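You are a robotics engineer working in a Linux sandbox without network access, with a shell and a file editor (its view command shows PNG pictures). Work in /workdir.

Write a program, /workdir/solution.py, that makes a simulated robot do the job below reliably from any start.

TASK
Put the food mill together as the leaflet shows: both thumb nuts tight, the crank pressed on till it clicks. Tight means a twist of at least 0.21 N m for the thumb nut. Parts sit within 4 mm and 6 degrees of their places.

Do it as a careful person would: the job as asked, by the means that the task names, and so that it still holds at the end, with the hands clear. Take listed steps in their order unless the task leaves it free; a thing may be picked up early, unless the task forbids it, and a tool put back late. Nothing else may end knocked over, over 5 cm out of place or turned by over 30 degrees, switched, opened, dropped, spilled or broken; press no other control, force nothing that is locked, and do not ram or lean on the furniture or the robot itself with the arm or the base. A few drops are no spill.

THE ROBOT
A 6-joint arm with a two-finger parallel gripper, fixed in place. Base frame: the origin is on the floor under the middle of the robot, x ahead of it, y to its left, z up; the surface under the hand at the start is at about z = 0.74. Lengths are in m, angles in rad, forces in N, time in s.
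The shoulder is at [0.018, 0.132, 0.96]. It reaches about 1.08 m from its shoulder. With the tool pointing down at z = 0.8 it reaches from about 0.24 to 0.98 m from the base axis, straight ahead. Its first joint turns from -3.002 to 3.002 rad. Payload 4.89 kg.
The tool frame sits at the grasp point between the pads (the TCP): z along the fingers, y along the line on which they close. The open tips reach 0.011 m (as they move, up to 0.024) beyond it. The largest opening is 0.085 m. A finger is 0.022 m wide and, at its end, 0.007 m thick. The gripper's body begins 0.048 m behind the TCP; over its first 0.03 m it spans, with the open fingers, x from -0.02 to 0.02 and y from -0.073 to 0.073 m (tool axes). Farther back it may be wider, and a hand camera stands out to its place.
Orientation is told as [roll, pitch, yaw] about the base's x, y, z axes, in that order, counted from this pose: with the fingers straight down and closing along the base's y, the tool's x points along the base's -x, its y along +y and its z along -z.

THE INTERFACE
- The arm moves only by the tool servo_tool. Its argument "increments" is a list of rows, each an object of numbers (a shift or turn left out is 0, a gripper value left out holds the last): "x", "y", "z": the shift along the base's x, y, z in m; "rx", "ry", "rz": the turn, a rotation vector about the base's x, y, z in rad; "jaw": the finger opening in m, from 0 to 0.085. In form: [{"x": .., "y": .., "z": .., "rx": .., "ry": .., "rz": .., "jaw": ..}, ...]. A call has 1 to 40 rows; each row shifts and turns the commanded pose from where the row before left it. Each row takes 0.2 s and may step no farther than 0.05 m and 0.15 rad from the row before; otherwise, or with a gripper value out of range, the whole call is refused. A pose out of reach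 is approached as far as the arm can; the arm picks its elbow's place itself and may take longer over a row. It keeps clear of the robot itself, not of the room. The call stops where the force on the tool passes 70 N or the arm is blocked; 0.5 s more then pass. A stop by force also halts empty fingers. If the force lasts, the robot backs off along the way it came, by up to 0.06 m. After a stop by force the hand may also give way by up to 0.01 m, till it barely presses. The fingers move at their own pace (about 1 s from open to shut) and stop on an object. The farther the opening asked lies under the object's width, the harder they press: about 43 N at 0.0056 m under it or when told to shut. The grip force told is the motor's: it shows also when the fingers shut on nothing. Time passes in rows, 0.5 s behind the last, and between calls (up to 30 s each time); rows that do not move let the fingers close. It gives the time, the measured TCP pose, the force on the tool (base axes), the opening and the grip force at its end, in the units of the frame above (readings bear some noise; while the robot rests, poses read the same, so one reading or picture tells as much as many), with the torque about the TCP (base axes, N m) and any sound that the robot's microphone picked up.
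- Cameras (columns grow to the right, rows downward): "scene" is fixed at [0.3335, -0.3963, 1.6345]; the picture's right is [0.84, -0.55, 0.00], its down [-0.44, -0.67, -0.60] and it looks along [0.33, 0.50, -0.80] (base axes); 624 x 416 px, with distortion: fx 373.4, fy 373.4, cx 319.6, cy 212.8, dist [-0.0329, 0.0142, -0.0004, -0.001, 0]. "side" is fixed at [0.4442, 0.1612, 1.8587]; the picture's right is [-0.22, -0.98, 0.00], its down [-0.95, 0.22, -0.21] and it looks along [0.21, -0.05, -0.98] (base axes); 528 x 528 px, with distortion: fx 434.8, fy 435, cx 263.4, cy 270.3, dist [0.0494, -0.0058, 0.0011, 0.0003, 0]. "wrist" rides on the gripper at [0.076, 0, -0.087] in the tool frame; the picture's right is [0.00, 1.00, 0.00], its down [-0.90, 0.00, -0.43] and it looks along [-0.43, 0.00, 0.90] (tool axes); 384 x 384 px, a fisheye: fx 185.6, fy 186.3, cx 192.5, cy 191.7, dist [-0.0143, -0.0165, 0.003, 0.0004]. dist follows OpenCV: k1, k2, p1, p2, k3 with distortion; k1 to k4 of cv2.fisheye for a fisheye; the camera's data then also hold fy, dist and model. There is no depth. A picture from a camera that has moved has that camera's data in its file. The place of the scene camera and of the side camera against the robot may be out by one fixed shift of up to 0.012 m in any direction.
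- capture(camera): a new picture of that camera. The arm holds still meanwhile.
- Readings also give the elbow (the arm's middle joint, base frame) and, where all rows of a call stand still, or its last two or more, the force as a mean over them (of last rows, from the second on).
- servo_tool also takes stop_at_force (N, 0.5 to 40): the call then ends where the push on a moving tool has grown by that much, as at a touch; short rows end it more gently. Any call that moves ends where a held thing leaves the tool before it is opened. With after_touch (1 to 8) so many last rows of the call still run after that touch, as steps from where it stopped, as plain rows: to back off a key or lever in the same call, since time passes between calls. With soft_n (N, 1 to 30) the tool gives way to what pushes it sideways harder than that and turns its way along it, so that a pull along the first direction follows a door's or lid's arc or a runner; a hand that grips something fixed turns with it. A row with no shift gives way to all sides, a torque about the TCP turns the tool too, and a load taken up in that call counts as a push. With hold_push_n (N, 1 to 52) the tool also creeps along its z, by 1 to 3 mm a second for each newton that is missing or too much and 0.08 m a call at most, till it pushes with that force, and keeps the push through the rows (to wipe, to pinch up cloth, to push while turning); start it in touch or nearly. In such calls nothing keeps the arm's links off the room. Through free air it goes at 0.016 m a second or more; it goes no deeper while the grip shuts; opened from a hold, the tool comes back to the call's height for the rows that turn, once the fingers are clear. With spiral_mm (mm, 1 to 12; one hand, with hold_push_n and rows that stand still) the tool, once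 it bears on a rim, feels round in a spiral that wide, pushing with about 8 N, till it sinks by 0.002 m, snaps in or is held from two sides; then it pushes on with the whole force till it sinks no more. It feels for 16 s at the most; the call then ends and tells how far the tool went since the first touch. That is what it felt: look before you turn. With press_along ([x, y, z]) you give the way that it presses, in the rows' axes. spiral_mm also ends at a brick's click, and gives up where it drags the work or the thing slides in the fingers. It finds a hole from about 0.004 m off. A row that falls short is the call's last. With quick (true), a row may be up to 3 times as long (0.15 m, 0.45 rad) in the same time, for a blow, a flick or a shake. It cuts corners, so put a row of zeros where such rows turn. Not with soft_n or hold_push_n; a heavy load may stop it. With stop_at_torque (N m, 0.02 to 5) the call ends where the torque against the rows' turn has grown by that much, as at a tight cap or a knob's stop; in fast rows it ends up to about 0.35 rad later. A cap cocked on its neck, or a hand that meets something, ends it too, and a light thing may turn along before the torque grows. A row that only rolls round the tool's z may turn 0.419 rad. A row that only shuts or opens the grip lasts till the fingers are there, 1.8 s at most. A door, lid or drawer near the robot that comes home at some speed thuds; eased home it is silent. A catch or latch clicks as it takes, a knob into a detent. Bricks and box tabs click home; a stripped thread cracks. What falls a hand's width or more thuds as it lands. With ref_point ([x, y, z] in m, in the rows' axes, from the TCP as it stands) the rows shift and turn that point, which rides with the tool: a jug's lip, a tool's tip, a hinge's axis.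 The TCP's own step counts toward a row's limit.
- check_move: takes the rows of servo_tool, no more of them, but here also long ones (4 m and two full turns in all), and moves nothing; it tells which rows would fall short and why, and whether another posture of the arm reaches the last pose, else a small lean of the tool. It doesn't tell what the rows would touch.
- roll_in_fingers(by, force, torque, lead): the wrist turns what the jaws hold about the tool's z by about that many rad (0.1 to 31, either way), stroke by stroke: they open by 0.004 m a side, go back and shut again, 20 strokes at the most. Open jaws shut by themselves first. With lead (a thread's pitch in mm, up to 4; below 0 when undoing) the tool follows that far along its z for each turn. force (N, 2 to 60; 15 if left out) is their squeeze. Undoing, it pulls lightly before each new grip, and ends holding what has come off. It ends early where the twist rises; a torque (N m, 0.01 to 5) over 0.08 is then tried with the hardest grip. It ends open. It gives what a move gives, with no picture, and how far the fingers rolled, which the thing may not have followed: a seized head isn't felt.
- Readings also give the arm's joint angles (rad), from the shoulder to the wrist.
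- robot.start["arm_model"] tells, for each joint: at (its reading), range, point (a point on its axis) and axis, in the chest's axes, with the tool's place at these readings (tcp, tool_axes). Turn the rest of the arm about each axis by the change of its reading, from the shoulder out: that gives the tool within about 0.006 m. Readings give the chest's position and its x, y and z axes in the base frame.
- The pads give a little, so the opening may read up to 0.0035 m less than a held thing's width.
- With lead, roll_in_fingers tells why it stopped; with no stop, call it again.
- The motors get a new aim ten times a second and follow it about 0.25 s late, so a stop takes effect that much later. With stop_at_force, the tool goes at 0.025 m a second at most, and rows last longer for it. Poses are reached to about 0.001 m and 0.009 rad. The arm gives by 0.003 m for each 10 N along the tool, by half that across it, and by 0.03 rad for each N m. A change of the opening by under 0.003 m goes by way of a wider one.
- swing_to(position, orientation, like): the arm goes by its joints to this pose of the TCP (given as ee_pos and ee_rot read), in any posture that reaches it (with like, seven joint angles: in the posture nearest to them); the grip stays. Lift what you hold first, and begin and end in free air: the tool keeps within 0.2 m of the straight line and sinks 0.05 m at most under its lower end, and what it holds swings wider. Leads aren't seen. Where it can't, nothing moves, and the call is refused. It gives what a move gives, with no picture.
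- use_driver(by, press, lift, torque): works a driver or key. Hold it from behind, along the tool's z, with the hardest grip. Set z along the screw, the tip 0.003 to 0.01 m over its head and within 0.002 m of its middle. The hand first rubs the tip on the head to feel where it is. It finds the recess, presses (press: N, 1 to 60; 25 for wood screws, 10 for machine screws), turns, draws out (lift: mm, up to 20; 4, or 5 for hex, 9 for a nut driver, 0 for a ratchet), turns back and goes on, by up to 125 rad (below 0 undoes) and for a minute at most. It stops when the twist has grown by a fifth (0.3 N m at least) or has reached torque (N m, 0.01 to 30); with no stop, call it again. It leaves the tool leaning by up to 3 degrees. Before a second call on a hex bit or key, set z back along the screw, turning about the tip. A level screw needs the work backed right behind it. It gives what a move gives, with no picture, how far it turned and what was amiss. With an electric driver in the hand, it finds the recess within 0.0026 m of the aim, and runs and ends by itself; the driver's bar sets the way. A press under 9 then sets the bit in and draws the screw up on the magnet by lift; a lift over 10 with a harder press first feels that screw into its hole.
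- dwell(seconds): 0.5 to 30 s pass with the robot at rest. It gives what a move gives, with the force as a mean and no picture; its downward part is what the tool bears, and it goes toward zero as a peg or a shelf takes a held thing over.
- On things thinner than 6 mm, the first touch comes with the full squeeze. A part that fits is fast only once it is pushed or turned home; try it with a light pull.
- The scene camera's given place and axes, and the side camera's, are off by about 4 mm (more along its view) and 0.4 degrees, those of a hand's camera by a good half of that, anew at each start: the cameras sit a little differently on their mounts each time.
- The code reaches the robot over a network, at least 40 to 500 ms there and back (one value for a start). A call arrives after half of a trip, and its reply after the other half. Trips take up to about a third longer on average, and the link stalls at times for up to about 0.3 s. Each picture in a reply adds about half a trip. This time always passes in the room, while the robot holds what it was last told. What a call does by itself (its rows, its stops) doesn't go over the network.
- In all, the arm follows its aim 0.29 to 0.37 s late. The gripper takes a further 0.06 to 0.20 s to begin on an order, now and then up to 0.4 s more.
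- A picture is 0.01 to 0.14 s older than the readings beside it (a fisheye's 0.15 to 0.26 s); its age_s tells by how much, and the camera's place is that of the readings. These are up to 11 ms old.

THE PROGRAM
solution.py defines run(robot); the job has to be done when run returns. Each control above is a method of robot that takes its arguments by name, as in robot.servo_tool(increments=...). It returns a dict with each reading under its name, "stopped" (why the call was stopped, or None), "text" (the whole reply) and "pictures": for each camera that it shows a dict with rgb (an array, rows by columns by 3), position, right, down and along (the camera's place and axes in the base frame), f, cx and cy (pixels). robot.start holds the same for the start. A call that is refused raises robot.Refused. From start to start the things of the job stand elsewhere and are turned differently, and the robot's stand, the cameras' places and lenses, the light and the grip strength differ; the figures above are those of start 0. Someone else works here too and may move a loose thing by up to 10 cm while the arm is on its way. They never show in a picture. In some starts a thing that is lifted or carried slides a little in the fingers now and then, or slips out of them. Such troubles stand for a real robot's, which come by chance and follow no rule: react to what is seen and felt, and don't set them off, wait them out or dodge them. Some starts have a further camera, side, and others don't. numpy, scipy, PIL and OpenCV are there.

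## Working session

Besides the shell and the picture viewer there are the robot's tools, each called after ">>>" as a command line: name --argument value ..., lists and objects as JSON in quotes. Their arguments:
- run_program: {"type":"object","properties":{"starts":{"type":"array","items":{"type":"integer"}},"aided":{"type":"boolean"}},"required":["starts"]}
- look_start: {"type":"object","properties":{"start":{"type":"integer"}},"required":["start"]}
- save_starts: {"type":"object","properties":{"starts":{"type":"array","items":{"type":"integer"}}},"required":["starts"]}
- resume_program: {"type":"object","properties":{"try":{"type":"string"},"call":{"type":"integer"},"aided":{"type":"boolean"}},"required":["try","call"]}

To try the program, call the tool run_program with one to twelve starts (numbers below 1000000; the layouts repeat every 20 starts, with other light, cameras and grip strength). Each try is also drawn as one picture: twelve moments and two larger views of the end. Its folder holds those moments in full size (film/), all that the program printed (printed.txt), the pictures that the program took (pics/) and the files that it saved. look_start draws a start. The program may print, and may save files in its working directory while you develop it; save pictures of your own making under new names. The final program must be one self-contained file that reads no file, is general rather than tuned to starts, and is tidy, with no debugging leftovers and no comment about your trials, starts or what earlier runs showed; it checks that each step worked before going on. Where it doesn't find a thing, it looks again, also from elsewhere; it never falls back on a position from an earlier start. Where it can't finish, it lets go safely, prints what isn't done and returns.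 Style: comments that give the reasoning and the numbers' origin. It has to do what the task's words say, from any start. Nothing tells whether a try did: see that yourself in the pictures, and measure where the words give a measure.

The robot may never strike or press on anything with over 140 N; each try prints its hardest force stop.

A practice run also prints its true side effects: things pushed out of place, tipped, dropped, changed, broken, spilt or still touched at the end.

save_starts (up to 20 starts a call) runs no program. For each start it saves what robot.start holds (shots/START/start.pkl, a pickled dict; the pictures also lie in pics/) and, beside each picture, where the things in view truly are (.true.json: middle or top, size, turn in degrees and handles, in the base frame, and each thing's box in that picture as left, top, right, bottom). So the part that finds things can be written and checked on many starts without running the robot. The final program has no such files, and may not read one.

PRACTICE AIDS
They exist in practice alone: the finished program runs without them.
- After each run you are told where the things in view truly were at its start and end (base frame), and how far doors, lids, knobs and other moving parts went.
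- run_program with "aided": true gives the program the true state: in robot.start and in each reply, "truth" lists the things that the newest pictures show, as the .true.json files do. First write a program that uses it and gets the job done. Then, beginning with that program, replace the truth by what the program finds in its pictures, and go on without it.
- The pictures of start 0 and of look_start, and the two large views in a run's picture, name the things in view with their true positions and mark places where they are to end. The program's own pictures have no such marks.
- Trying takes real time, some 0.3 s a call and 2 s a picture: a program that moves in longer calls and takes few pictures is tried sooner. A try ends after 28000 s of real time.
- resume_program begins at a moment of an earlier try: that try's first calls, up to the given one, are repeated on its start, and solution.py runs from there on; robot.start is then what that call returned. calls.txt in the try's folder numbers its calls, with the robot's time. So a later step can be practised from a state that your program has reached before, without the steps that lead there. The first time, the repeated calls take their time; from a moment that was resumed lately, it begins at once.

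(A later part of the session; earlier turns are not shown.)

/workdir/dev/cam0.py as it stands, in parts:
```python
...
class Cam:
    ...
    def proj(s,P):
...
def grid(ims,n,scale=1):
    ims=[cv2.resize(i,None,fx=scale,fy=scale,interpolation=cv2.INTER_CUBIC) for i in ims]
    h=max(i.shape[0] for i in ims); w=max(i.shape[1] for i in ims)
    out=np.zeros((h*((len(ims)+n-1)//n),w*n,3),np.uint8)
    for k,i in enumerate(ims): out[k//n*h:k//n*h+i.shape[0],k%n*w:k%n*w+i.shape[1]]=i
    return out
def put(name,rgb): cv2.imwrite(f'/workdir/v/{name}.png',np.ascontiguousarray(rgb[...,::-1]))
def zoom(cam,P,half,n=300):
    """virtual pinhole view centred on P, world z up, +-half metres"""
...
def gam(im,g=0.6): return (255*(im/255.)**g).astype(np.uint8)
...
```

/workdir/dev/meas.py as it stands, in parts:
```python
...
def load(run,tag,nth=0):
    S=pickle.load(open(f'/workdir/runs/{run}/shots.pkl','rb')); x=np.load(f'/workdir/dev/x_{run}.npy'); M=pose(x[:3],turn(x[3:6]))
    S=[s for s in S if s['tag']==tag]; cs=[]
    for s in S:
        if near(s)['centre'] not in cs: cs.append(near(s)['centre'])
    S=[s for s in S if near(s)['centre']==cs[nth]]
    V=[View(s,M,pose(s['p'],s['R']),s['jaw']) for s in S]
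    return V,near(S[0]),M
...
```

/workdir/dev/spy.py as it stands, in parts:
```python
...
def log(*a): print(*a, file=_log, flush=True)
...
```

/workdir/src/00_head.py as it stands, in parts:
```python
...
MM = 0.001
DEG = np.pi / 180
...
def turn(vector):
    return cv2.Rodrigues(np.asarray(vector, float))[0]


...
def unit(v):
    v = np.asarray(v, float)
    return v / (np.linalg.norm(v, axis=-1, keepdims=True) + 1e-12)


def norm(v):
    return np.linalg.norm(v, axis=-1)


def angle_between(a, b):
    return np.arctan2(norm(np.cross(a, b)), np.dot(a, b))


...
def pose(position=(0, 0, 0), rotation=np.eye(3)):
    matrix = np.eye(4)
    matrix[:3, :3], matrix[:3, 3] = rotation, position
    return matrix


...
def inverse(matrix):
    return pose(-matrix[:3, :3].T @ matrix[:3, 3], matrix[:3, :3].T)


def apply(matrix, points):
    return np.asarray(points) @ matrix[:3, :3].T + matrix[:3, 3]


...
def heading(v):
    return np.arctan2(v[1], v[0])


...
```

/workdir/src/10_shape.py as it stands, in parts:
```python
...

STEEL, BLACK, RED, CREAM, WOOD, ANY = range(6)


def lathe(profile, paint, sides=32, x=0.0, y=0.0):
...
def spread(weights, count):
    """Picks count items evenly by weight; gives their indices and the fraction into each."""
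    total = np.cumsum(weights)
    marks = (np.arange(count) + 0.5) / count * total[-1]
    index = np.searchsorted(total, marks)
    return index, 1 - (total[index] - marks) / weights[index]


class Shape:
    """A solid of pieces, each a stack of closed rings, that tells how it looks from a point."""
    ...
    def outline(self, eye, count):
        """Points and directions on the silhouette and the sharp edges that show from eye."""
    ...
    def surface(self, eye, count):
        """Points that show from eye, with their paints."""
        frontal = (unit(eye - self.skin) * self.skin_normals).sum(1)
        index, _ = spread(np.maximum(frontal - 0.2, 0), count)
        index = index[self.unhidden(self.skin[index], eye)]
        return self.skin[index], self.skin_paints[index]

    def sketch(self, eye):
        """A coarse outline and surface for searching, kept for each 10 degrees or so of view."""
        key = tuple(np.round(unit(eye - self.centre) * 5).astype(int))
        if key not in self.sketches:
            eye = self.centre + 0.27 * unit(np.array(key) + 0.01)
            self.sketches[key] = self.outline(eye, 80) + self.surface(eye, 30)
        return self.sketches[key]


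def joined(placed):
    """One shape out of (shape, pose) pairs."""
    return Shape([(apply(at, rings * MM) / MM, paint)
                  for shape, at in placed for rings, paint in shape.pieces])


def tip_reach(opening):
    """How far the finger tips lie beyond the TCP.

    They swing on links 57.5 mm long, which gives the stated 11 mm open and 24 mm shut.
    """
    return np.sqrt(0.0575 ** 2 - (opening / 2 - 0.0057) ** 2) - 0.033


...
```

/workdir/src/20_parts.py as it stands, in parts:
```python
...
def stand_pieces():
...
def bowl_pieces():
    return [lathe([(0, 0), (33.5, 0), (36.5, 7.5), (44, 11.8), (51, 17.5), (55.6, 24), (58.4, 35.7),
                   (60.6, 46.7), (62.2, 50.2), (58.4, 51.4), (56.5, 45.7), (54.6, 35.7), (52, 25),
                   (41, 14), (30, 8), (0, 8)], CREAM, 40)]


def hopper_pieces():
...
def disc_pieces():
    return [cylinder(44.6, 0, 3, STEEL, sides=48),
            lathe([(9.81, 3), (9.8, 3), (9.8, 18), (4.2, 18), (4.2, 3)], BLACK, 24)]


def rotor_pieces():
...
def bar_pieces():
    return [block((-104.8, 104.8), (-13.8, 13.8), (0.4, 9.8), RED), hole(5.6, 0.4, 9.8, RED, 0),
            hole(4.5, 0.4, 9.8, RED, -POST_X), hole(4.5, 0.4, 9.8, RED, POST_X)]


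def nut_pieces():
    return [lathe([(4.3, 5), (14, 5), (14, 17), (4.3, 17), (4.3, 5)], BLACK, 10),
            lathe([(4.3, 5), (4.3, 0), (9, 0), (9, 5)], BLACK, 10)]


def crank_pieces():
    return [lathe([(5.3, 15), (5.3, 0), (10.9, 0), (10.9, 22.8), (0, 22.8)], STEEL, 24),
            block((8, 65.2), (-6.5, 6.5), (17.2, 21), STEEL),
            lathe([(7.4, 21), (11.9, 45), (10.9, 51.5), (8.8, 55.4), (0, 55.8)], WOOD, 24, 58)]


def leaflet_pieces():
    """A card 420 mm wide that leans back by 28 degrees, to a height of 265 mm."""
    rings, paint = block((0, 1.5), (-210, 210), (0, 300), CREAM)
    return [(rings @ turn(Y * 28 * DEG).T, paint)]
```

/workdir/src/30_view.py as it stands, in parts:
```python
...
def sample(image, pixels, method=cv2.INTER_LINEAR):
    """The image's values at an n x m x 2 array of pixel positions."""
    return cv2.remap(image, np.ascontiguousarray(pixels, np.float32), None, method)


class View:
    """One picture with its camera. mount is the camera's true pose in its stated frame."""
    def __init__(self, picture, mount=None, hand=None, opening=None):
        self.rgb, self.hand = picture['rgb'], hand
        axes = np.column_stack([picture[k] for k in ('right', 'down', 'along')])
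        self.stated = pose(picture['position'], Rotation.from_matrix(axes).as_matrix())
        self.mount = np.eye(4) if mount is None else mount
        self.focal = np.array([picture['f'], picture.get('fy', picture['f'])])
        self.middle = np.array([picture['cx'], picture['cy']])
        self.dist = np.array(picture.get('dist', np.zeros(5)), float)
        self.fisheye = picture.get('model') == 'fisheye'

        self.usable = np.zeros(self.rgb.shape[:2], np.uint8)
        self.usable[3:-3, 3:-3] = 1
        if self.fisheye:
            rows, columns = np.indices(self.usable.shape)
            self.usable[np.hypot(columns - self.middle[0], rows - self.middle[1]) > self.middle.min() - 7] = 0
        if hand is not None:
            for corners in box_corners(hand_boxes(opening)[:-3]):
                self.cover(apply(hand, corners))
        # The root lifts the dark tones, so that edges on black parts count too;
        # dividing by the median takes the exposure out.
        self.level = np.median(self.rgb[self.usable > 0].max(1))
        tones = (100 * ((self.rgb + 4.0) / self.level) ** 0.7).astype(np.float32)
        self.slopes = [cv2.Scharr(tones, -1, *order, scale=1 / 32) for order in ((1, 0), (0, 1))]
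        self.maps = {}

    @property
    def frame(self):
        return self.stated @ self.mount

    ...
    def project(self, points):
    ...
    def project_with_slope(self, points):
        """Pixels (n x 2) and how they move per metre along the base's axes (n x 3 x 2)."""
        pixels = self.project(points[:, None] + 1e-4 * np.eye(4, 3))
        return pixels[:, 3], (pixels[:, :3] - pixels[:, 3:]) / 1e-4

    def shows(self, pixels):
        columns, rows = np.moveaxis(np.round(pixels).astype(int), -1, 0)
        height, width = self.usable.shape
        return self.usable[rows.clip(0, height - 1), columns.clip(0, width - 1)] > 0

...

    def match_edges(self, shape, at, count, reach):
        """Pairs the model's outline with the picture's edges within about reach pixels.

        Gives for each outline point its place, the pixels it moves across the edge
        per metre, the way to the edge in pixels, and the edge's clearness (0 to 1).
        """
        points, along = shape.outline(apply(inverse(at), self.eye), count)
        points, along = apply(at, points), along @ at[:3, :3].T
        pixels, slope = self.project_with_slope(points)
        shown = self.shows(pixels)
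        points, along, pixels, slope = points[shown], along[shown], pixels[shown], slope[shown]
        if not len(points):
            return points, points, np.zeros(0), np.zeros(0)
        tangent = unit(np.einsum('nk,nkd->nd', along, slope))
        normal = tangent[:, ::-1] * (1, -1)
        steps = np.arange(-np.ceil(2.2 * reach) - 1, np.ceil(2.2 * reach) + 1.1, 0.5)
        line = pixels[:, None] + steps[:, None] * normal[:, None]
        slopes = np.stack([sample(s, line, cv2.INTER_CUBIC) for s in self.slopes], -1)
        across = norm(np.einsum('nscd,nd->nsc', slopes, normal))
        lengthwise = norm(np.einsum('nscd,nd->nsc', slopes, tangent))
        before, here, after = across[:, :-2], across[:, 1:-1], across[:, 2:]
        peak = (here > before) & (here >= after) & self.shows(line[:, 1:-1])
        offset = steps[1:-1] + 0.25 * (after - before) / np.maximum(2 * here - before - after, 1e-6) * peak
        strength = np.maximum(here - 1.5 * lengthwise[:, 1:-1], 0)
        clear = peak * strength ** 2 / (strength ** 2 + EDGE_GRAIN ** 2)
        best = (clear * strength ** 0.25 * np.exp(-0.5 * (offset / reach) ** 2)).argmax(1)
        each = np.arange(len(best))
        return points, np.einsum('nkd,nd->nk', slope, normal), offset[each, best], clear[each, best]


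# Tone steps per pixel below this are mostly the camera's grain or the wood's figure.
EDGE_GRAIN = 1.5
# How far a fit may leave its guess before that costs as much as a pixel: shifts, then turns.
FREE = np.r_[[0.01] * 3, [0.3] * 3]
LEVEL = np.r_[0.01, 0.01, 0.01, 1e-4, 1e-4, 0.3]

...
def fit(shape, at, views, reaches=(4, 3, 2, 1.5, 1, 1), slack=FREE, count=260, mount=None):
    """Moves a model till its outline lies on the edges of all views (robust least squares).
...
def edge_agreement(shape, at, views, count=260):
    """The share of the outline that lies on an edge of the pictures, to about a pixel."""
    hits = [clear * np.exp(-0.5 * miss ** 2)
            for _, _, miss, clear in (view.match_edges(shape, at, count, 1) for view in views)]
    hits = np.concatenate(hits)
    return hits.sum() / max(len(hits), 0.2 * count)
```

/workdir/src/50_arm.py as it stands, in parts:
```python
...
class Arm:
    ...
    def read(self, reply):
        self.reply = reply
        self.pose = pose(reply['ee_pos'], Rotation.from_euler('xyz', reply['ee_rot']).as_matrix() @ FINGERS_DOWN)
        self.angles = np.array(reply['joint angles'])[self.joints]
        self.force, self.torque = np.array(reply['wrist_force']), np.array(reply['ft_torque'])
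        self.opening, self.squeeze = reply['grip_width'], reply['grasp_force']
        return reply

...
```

```bash
cd /workdir/dev; cat > env.py <<'EOF'
import sys,pickle,glob,time,os
for f in sorted(glob.glob('/workdir/src/*.py')): exec(compile(open(f).read(),f,'exec'))
from cam0 import Cam,zoom,gam,grid,put,truth
np.set_printoptions(precision=2,suppress=True,linewidth=200)
def shots(run): return pickle.load(open(glob.glob(f'/workdir/runs/{run}/shots.pkl')[-1],'rb'))
def toview(s,M=None): return View(s,M,pose(s['p'],s['R']),s['jaw']) if s['cam']=='wrist' else View(s)
def survey(k): return shots(f'00[78]_start{k+20}')
def draw(v,shape,at,n=370,half=None,centre=None,count=300,dots=True):
    c=Cam(dict(rgb=v.rgb,position=v.eye,right=v.frame[:3,0],down=v.frame[:3,1],along=v.frame[:3,2],f=v.focal[0],fy=v.focal[1],cx=v.middle[0],cy=v.middle[1],dist=v.dist,model='fisheye' if v.fisheye else 'radial'))
    z=zoom(c,apply(at,shape.centre if centre is None else centre),half or shape.radius*1.05,n); im=gam(z.rgb).copy()
    p,_=shape.outline(apply(inverse(at),v.eye),count); p=apply(at,p)
    if dots:
      for q,ok in zip(z.proj(p),v.shows(v.project(p))):
        x,y=np.round(q).astype(int)
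        if 0<=x<n-1 and 0<=y<n-1: im[y,x]=im[y+1,x]=(0,255,0) if ok else (255,0,255)
    return im
NAMES={'mill stand':'stand','pulp bowl':'bowl','mill hopper':'hopper','sieve disc':'disc','mill rotor':'rotor','bridge bar':'bar','thumb nut':'nut','mill crank':'crank'}
EOF
cat > gt.py <<'EOF'
from env import *
SH={n:Shape(globals()[n+'_pieces']()) for n in NAMES.values()}
GT={}; C={}
for k in range(20):
    S=survey(k); V=[toview(s) for s in S if s['cam']=='wrist']; GT[k]=[]
    for t in S[0]['truth']:
        if t['name'] not in NAMES: continue
        n=NAMES[t['name']]; sh=SH[n]; c=np.array(t['centre'])
        W=sorted([v for v in V if v.shows(v.project(c))],key=lambda v:norm(v.eye-c))[:4]; best=[]
        for d in ([0] if t['tilt']==0 else np.arange(0,360,30)):
          for dy in ([0] if t['tilt']<40 else range(-60,61,30)):
            R=turn(Z*(t['yaw']+dy)*DEG)@turn(t['tilt']*DEG*np.array([np.cos(d*DEG),np.sin(d*DEG),0]))
            at=fit(sh,pose(c,R)@pose(-sh.centre),W,(2,1.5,1),slack=np.r_[[.003]*3,[.03]*3]); best.append((edge_agreement(sh,at,W),at))
        s,at=max(best,key=lambda b:b[0]); GT[k].append((n,at,s,t))
        for v in W:
            p,pa=sh.surface(apply(inverse(at),v.eye),80); uv=v.project(apply(at,p)); ok=v.shows(uv)
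            col=sample(v.rgb,uv[None])[0].astype(float)+4
            f=np.c_[np.log(col[:,0]/col[:,1]),np.log(col[:,2]/col[:,1]),np.log(col.max(1)/v.level)]
            for q in set(pa): C.setdefault((n,int(q)),{}).setdefault(k,[]).append(f[ok&(pa==q)])
    bar=[g[1] for g in GT[k] if g[0]=='bar'][0]
    for n,q in dict(mat=(-.15,-.40),board=(0.0,-.05),table=(-.3,0.03),dish=(0.1,.095)).items():
        c=apply(bar,[*q,-.02])+np.random.randn(30,3)*[.008,.008,0]
        for v in sorted([v for v in V if v.shows(v.project(c[0]))],key=lambda v:norm(v.eye-c[0]))[:4]:
            col=sample(v.rgb,v.project(c)[None])[0].astype(float)+4
            C.setdefault((n,9),{}).setdefault(k,[]).append(np.c_[np.log(col[:,0]/col[:,1]),np.log(col[:,2]/col[:,1]),np.log(col.max(1)/v.level)])
pickle.dump(GT,open('gt.pkl','wb'))
for n in SH: print(n,np.sort([g[2] for k in GT for g in GT[k] if g[0]==n])[[0,1,2,10,-1]])
for key,d in C.items():
    a=np.vstack([np.vstack(l) for l in d.values()]); m=np.array([np.median(np.vstack(l),0) for l in d.values()])
    print(key,*[np.percentile(a[:,i],[5,25,50,75,95]) for i in range(3)],m.std(0))
put('a',grid([survey(k)[i]['rgb'] for k,i in ((0,10),(3,5),(10,10),(13,10),(17,11))],5))
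EOF
time python3 gt.py
```

```text
stand [0.67 0.71 0.71 0.76 0.8 ]
bowl [0.68 0.7  0.7  0.74 0.8 ]
hopper [0.63 0.67 0.68 0.75 0.8 ]
disc [0.75 0.8  0.87 0.91 0.94]
rotor [0.64 0.67 0.68 0.75 0.81]
bar [0.67 0.7  0.7  0.78 0.85]
nut [0.62 0.64 0.67 0.79 0.91]
crank [0.57 0.6  0.66 0.74 0.79]
('stand', 2) [0.47 0.64 0.81 1.   1.17] [-0.27 -0.17 -0.12 -0.08 -0.03] [-0.29  0.1   0.18  0.24  0.32] [0.08 0.04 0.03]
('stand', 0) [0.01 0.05 0.1  0.16 0.43] [-0.17 -0.11 -0.08 -0.05 -0.  ] [-0.45 -0.27  0.01  0.33  0.48] [nan nan nan]
('bowl', 3) [-0.    0.02  0.05  0.07  0.09] [-0.17 -0.14 -0.12 -0.08  0.01] [-0.08  0.22  0.36  0.47  0.64] [0.02 0.03 0.05]
('hopper', 0) [0.04 0.08 0.11 0.15 0.22] [-0.24 -0.13 -0.08 -0.05 -0.01] [-0.66 -0.43 -0.23  0.    0.53] [0.02 0.03 0.15]
('hopper', 5) [0.03 0.1  0.16 0.23 0.37] [-0.54 -0.24 -0.16 -0.1  -0.03] [-0.93 -0.73 -0.61 -0.48 -0.1 ] [0.04 0.04 0.07]
('disc', 0) [-0.01  0.    0.03  0.05  0.08] [-0.15 -0.09 -0.06 -0.02  0.01] [-0.26  0.04  0.29  0.46  0.63] [0.02 0.03 0.13]
('disc', 1) [-0.01  0.02  0.04  0.07  0.1 ] [-0.2  -0.11 -0.08 -0.04  0.02] [-1.62 -1.05 -0.77 -0.47  0.07] [0.03 0.05 0.2 ]
('rotor', 0) [0.   0.02 0.06 0.1  0.18] [-0.18 -0.11 -0.07 -0.03  0.  ] [-0.54 -0.31 -0.08  0.27  0.59] [0.03 0.03 0.12]
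('bar', 2) [0.62 0.86 0.99 1.07 1.19] [-0.41 -0.25 -0.18 -0.15 -0.09] [-0.52 -0.12 -0.02  0.07  0.18] [0.05 0.03 0.03]
('nut', 1) [0.   0.05 0.1  0.19 0.36] [-0.47 -0.23 -0.11 -0.06 -0.01] [-1.55 -1.07 -0.8  -0.54 -0.28] [0.04 0.04 0.11]
('crank', 0) [0.   0.04 0.08 0.15 0.3 ] [-0.37 -0.17 -0.1  -0.05 -0.  ] [-0.57 -0.33 -0.13  0.21  0.59] [0.05 0.05 0.24]
('crank', 4) [0.19 0.27 0.3  0.34 0.41] [-0.59 -0.49 -0.44 -0.38 -0.23] [-0.61 -0.32 -0.08  0.09  0.24] [0.03 0.05 0.09]
('mat', 9) [-0.08 -0.06 -0.04 -0.01  0.  ] [-0.05 -0.03 -0.01  0.01  0.04] [0.   0.03 0.06 0.11 0.24] [0.03 0.03 0.03]
('board', 9) [0.25 0.31 0.33 0.37 0.39] [-0.51 -0.47 -0.42 -0.36 -0.27] [-0.24 -0.11 -0.04  0.03  0.12] [0.04 0.05 0.08]
('table', 9) [0.16 0.19 0.22 0.25 1.07] [-0.38 -0.34 -0.32 -0.28 -0.12] [-0.16  0.15  0.28  0.35  0.5 ] [0.27 0.07 0.11]
('dish', 9) [0.02 0.05 0.07 0.09 0.19] [-0.31 -0.16 -0.13 -0.11 -0.07] [-0.08  0.18  0.25  0.31  0.4 ] [0.04 0.06 0.11]
numpy/_core/fromnumeric.py:3860: RuntimeWarning: Mean of empty slice.
  return _methods._mean(a, axis=axis, dtype=dtype,
numpy/_core/_methods.py:136: RuntimeWarning: invalid value encountered in divide
  ret = um.true_divide(

real	0m20.022s
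user	0m19.830s
sys	0m0.214s
```

View /workdir/v/a.png

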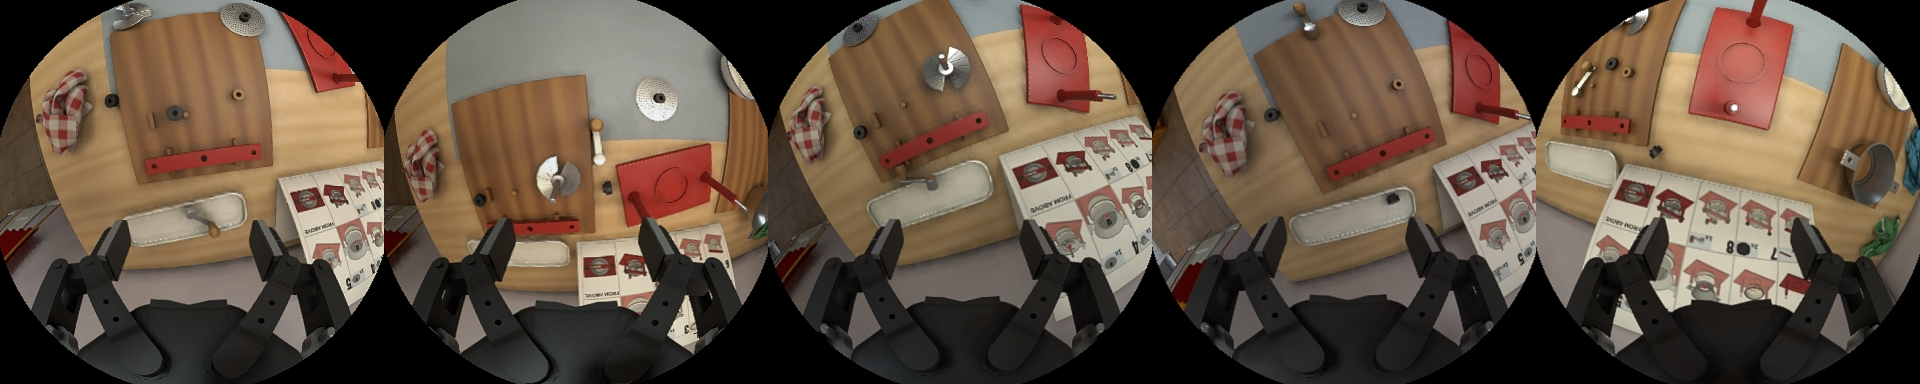

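```bash
cd /workdir/src; python3 - <<'EOF'
s=open('10_shape.py').read()
a=s.index("    def sketch("); b=s.index("def joined(")
s=s[:a]+'''    def sketch(self, direction):
        """A coarse look from a direction of whole numbers: rows of point, edge direction, paint."""
        if direction not in self.sketches:
            eye = self.centre + max(0.27, 2 * self.radius) * unit(np.add(direction, (0.01, 0.02, 0.03)))
            points, along = self.outline(eye, 2 * SKETCH_EDGES)
            spots, paints = self.surface(eye, 2 * SKETCH_SPOTS)
            edges = np.c_[points, along, np.zeros(len(points))]
            spots = np.c_[spots, np.zeros_like(spots), paints]
            self.sketches[direction] = np.vstack([edges[spread(np.ones(len(edges)), SKETCH_EDGES)[0]],
                                                  spots[spread(np.ones(len(spots)), SKETCH_SPOTS)[0]]])
        return self.sketches[direction]


'''+s[b:]
s=s.replace("WOOD, ANY = range(6)\n","WOOD, ANY = range(6)\nSKETCH_EDGES, SKETCH_SPOTS = 48, 16\n")
open('10_shape.py','w').write(s)
s=open('30_view.py').read()
s=s.replace("        self.maps = {}\n","        self.chart = None\n")
s=s.replace('''    def match_edges(''','''    def paints(self, rgb):
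        """How well colours suit each paint, from 0 to 1 along a last axis.

        The limits are log ratios, wide enough for the cameras' colour casts: wood
        has a red-to-blue ratio of 0.5 to 0.8 and steel one under 0.3, red paint
        a red-to-green ratio over 0.5, and black is half as bright as the room.
        """
        def ramp(values, none, full):
            return np.clip((values - none) / (full - none), 0, 1)

        red, green, blue = np.moveaxis(np.log((rgb.astype(np.float32) + 4) / np.float32(self.level)), -1, 0)
        warmth, redness, light = red - blue, red - green, np.maximum(np.maximum(red, green), blue)
        grey = ramp(warmth, 0.55, 0.33) * ramp(redness, -0.2, -0.08)
        return np.stack([grey,
                         ramp(light, -0.15, -0.5) * ramp(abs(redness), 0.4, 0.22),
                         ramp(redness, 0.38, 0.55),
                         grey * ramp(light, -0.45, -0.05),
                         ramp(warmth, 0.35, 0.55) * ramp(redness, 0.6, 0.45),
                         ramp(redness, 0.6, 0.45) * ramp(redness, -0.25, -0.1)], -1)

    def charts(self):
        """Pictures, one under the other, of the nearness to an edge in 8 directions and of the paints."""
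        if self.chart is None:
            strongest = np.hypot(*self.slopes).argmax(2)[..., None]
            dx, dy = (np.take_along_axis(s, strongest, 2)[..., 0] for s in self.slopes)
            edge = cv2.Canny(np.int16(dx * 50), np.int16(dy * 50), 45 * EDGE_GRAIN, 80 * EDGE_GRAIN, L2gradient=True)
            edge, direction = (edge > 0) & (self.usable > 0), np.arctan2(dx, -dy)
            layers = []
            for k in range(8):
                alike = edge & (abs(np.sin(direction - k * np.pi / 8)) < np.sin(22 * DEG))
                layers.append(np.exp(-0.5 * (cv2.distanceTransform(np.uint8(~alike), cv2.DIST_L2, 3).clip(0, 20) / 2) ** 2))
            layers = np.concatenate([layers, np.moveaxis(self.paints(self.rgb), -1, 0)])
            layers[:, self.usable == 0] = UNSEEN
            self.chart = np.uint8(255 * np.vstack(layers))
        return self.chart

    def match_edges(''')
s=s.replace("EDGE_GRAIN = 1.5\n","EDGE_GRAIN = 1.5\n# A hidden point counts about as much as a chance match.\nUNSEEN = 0.4\n")
s+='''
def paint_agreement(shape, at, views):
    """How well the pictures' colours suit the model's paints, from 0 to 1."""
    marks = [[UNSEEN]]
    for view in views:
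        points, paints = shape.surface(apply(inverse(at), view.eye), 60)
        pixels = view.project(apply(at, points))
        if len(pixels):
            marks.append(view.paints(sample(view.rgb, pixels[None])[0])[np.arange(len(paints)), paints][view.shows(pixels)])
    return np.concatenate(marks).mean()


def agreement(shape, at, views):
    return edge_agreement(shape, at, views) * paint_agreement(shape, at, views)


def nearest_views(views, point, count):
    """The views that show a point largest."""
    showing = [view for view in views if view.shows(view.project(point))]
    return sorted(showing, key=lambda view: norm(view.eye - point) / view.focal[0])[:count]


def scan(shape, rotations, centres, shifts, views):
    """Rough scores of a model for each rotation (with its centre) at each small shift."""
    edges = paints = 0
    shifts = np.c_[np.ones(len(shifts)), shifts].T.astype(np.float32)
    for view in views:
        # Directions of view are rounded to some 11 degrees, so that few sketches are needed.
        directions = np.round(5 * np.einsum('aij,ai->aj', rotations, unit(view.eye - centres))).astype(int)
        sketch = np.array([shape.sketch(tuple(d)) for d in directions.tolist()])
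        points = (sketch[..., :3] - shape.centre) @ rotations.transpose(0, 2, 1) + centres[:, None]
        along = (sketch[..., 3:6] @ rotations.transpose(0, 2, 1)).reshape(-1, 3)
        pixels, slope = view.project_with_slope(points.reshape(-1, 3))
        du, dv = np.einsum('nk,nkd->dn', along, slope)
        layer = (np.round(np.arctan2(dv, du) / (np.pi / 8)) % 8).reshape(len(sketch), -1)
        layer[:, SKETCH_EDGES:] = 8 + sketch[:, SKETCH_EDGES:, 6]
        u, v = (np.c_[pixels[:, k], slope[..., k]].astype(np.float32) @ shifts for k in (0, 1))
        height = view.rgb.shape[0]
        v = v.clip(0, height - 1) + np.float32(height * layer.reshape(-1, 1))
        marks = cv2.remap(view.charts(), u, v, cv2.INTER_NEAREST, borderMode=cv2.BORDER_REPLICATE)
        marks = marks.reshape(len(sketch), -1, shifts.shape[1])
        edges = edges + marks[:, :SKETCH_EDGES].sum(1, dtype=np.uint16) / SKETCH_EDGES
        paints = paints + marks[:, SKETCH_EDGES:].sum(1, dtype=np.uint16) / SKETCH_SPOTS
    return edges * paints / (255 * len(views)) ** 2


TILE = 0.06


def lattice(half, step, heights=(0.0,)):
    """Points a step apart on a level square about the origin."""
    line = np.arange(-half + step / 2, half, step)
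    return np.array(list(itertools.product(line, line, heights)))


def search(shape, rotations, tiles, views, tries=40, slack=FREE):
    """Finds a model that rests, in one of the rotations, on one of the tiles.

    All places are scored roughly, and the most promising are fitted.
    Gives (agreement, pose) pairs, the best first.
    """
    shifts = lattice(TILE / 2, 5 * MM)
    heights = -((shape.corners - shape.centre) @ rotations[:, 2].T).min(0)
    leads = []
    for tile in tiles:
        near = nearest_views(views, tile + Z * heights[0], 3)
        for first in range(0, len(rotations) if near else 0, 24):
            batch = slice(first, first + 24)
            centres = tile + heights[batch, None] * Z
            scores = scan(shape, rotations[batch], centres, shifts, near)
            k, shift = np.unravel_index(scores.argmax(), scores.shape)
            # A place that few views show matches by chance more easily.
            leads.append((scores[k, shift] * (0.7 + 0.1 * len(near)),
                          pose(centres[k] + shifts[shift], rotations[batch][k]) @ pose(-shape.centre)))
    found = []
    for _, at in sorted(leads, key=lambda lead: -lead[0])[:tries]:
        near = nearest_views(views, apply(at, shape.centre), 4)
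        if near:
            at = fit(shape, at, near, (3, 3, 2, 2, 1.5, 1, 1), slack, 160)
            found.append((agreement(shape, at, near) * min(1, 0.6 + 0.2 * len(near)), at))
    return sorted(found, key=lambda lead: -lead[0])

'''
open('30_view.py','w').write(s)
EOF
cat >> 20_parts.py <<'EOF'

class Grasp:
    """A way to hold a part: where the finger tips end (mm), where they point and along what they close."""

    def __init__(self, tips, pointing, closing, width, play, cost=0.0):
        self.width, self.opening, self.cost = width * MM, (width + 2 * play) * MM, cost
        self.tips = np.multiply(tips, MM)
        self.hand = pose(self.tips - pointing * tip_reach(self.width),
                         np.column_stack([np.cross(closing, pointing), closing, pointing]))


def rim_grasps(radius, height, slope, width, bearings):
    """One finger inside a flaring wall and one outside, both along the wall."""
    return [Grasp(turn(Z * bearing * DEG) @ (radius, 0, height), -frame[:, 2], side * frame[:, 0], width, 11, cost)
            for bearing, cost in bearings for side in (-1, 1)
            for frame in [turn(Z * bearing * DEG) @ turn(Y * slope * DEG)]]


def pinch_grasps(middle, depth, width, bearings, leans, play=8, cost=0.0):
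    """Across an upright piece, the tips depth beyond its middle; the hand may lean about the closing line."""
    grasps = []
    for bearing, lean in itertools.product(bearings, leans):
        closing = turn(Z * bearing * DEG) @ X
        pointing = turn(closing * lean * DEG) @ -Z
        # A leaning finger, 22 mm wide, is drawn back so that its corner goes no lower.
        short = min(11 * abs(np.sin(lean * DEG)), max(depth - 3, 0))
        grasps.append(Grasp(middle + pointing * (depth - short), pointing, closing, width, play, cost + abs(lean) / 15))
    return grasps


def lying(*poses):
    """Rotations of a part from (lean, bearing of its low side, number of headings)."""
    return np.array([turn(Z * 2 * np.pi * k / count) @ turn(turn(Z * bearing * DEG) @ Y * lean * DEG)
                     for lean, bearing, count in poses for k in range(count)])


class Kind:
    """A kind of part: its model, how it may lie (usual, or fallen over) and how to hold it.

    fold tells how often its model looks the same in a full turn; 0 stands for round.
    """

    def __init__(self, name, pieces, fold, usual, fallen=(), grasps=()):
        self.name, self.shape, self.fold, self.grasps = name, Shape(pieces), fold, grasps
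        self.usual, self.anyhow = lying(*usual), lying(*usual, *fallen)


LEANS = (0, -15, 15, -30, 30, -45, 45, -60, 60, -90, 90, -120, 120, -150, 150)
STAND = Kind('stand', stand_pieces(), 2, [(0, 0, 45)])
LEAFLET = Kind('leaflet', leaflet_pieces(), 1, [(0, 0, 144)])
BOWL = Kind('bowl', bowl_pieces(), 0, [(0, 0, 1), (8, 0, 8), (15, 0, 15)], [(30, 0, 24)],
            rim_grasps(55.8, 32, 13, 4, [(b, 0) for b in range(0, 360, 20)]))
HOPPER = Kind('hopper', hopper_pieces(), 2, [(0, 0, 45), (10, 0, 48), (10, 90, 48)],
              [(lean, b, 48) for lean in (25, 72) for b in (30, 90, 150)],
              rim_grasps(58.9, 42, 17.9, 2.5, [(side + b, abs(b) / 15) for side in (-90, 90) for b in (0, -20, 20, -40, 40)]))
DISC = Kind('sieve disc', disc_pieces(), 0, [(0, 0, 1), (10, 0, 8), (22, 0, 15)], [(156, 0, 24)],
            pinch_grasps((0, 0, 11.5), 6, 20, range(0, 360, 20), LEANS[:5]))
ROTOR = Kind('rotor', rotor_pieces(), 2, [(0, 0, 23), (13, 60, 24), (13, 90, 25), (13, 120, 24)],
             [(lean, b, 36) for lean in (35, 112) for b in range(0, 180, 30)],
             pinch_grasps((0, 0, 80), 16, 10, range(0, 360, 20), LEANS[:9], 11))
BAR = Kind('bridge bar', bar_pieces(), 2, [(0, 0, 45)], [(90, 90, 45), (8, 0, 72)],
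           pinch_grasps((0, 0, 5), 8, 28, (-90, 90), LEANS[:5])
           + pinch_grasps((0, 0, 5), 3, 28, (-90, 90), (0,), cost=1))
NUT = Kind('thumb nut', nut_pieces(), 10, [(0, 0, 4), (20, 0, 8), (47, 0, 12), (90, 0, 24)], [(135, 0, 20), (180, 0, 4)],
           pinch_grasps((0, 0, 11), 7, 26.6, range(0, 360, 36), LEANS, 6))
CRANK = Kind('crank', crank_pieces(), 1, [(3, 0, 48), (16, 0, 48), (27, 0, 48), (81, 88, 48), (81, -88, 48)],
             [(lean, b, 24) for lean in (45, 75, 105, 135, 165) for b in range(0, 360, 45)],
             pinch_grasps((0, 0, 13), 9, 22, (-90, 90), LEANS[:7], 7)
             + pinch_grasps((58, 0, 44), 7, 24, range(0, 360, 20), LEANS, 7, cost=10))

EOF
cd ../dev; cat > t1.py <<'EOF'
from env import *
GT=pickle.load(open('gt.pkl','rb'))
names=sys.argv[1].split(','); ks=eval(sys.argv[2]) if len(sys.argv)>2 else range(20)
R={n:[] for n in names}; T={n:0 for n in names}
for k in ks:
    S=survey(k); V=[toview(s) for s in S if s['cam']=='wrist']
    h=heading(V[2].eye-(.06,0,0)); tiles=lattice(1.2,TILE,(0.746,)); q=(tiles-(.06,0,0))@turn(Z*h); r=norm(q[:,:2])
    tiles=tiles[(r>0.3)&(r<1.0)&(abs(np.arctan2(q[:,1],q[:,0]))<62*DEG)]
    for n in names:
        K=globals()[n.upper()]; t0=time.time(); F=search(K.shape,K.usual,tiles,V,slack=LEVEL if n in('stand','leaflet') else FREE); T[n]+=time.time()-t0
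        if n=='leaflet': print(k,[(round(s,2),at[:3,3].round(3).tolist(),round(heading(at[:3,0])/DEG)) for s,at in F[:1]]); continue
        G=[g for g in GT[k] if g[0]==n]; c=lambda at:apply(at,K.shape.centre)
        wrong=max([s for s,at in F if all(norm(c(at)-c(g[1]))>0.03 for g in G)]+[0])
        for g in G:
            s,at=max([(s,at) for s,at in F if norm(c(at)-c(g[1]))<0.03]+[(0,np.eye(4))],key=lambda f:f[0])
            e=norm(c(at)-c(g[1]))*1e3; a=angle_between(at[:3,2],g[1][:3,2])/DEG
            R[n].append((s,wrong))
            if e>5 or a>12 or s<wrong+.1: print(n,k,'s %.2f wrong %.2f err %.0f ang %.0f'%(s,wrong,e,a),'tilt',g[3]['tilt'])
for n in names:
    if R[n]: a=np.array(R[n]); print(n,'time %.1f'%(T[n]/len(ks)),'true',np.sort(a[:,0])[:4],'wrong',np.sort(a[:,1])[-4:])
EOF
export OMP_NUM_THREADS=1 OPENBLAS_NUM_THREADS=1; (python3 t1.py stand,bowl,hopper,disc,bar,nut > o1 2>&1 &  python3 t1.py rotor,crank > o2 2>&1; wait); cat o1 o2
```

```text
nut 1 s 0.00 wrong 0.45 err 1062 ang 1 tilt 0
nut 3 s 0.49 wrong 0.45 err 0 ang 0 tilt 90
bar 5 s 0.61 wrong 0.49 err 6 ang 17 tilt 0
nut 6 s 0.46 wrong 0.43 err 2 ang 53 tilt 0
nut 10 s 0.61 wrong 0.47 err 6 ang 34 tilt 0
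nut 12 s 0.55 wrong 0.38 err 1 ang 12 tilt 0
nut 14 s 0.58 wrong 0.41 err 2 ang 22 tilt 0
nut 14 s 0.55 wrong 0.41 err 1 ang 26 tilt 0
nut 17 s 0.51 wrong 0.46 err 3 ang 168 tilt 90
nut 18 s 0.45 wrong 0.44 err 13 ang 55 tilt 0
stand time 3.6 true [0.64 0.67 0.67 0.67] wrong [0.25 0.26 0.27 0.29]
bowl time 2.7 true [0.67 0.68 0.69 0.7 ] wrong [0.34 0.36 0.39 0.49]
hopper time 7.1 true [0.63 0.66 0.67 0.69] wrong [0.36 0.37 0.37 0.39]
disc time 2.5 true [0.75 0.78 0.86 0.86] wrong [0.47 0.48 0.48 0.52]
bar time 3.3 true [0.61 0.69 0.7  0.7 ] wrong [0.5  0.5  0.52 0.52]
nut time 3.0 true [0.   0.45 0.46 0.49] wrong [0.48 0.48 0.49 0.49]
crank 5 s 0.00 wrong 0.48 err 1110 ang 15 tilt 16
crank 10 s 0.47 wrong 0.43 err 5 ang 11 tilt 79
rotor time 5.2 true [0.63 0.64 0.67 0.67] wrong [0.48 0.48 0.51 0.53]
crank time 10.4 true [0.   0.47 0.55 0.56] wrong [0.46 0.47 0.48 0.48]
```

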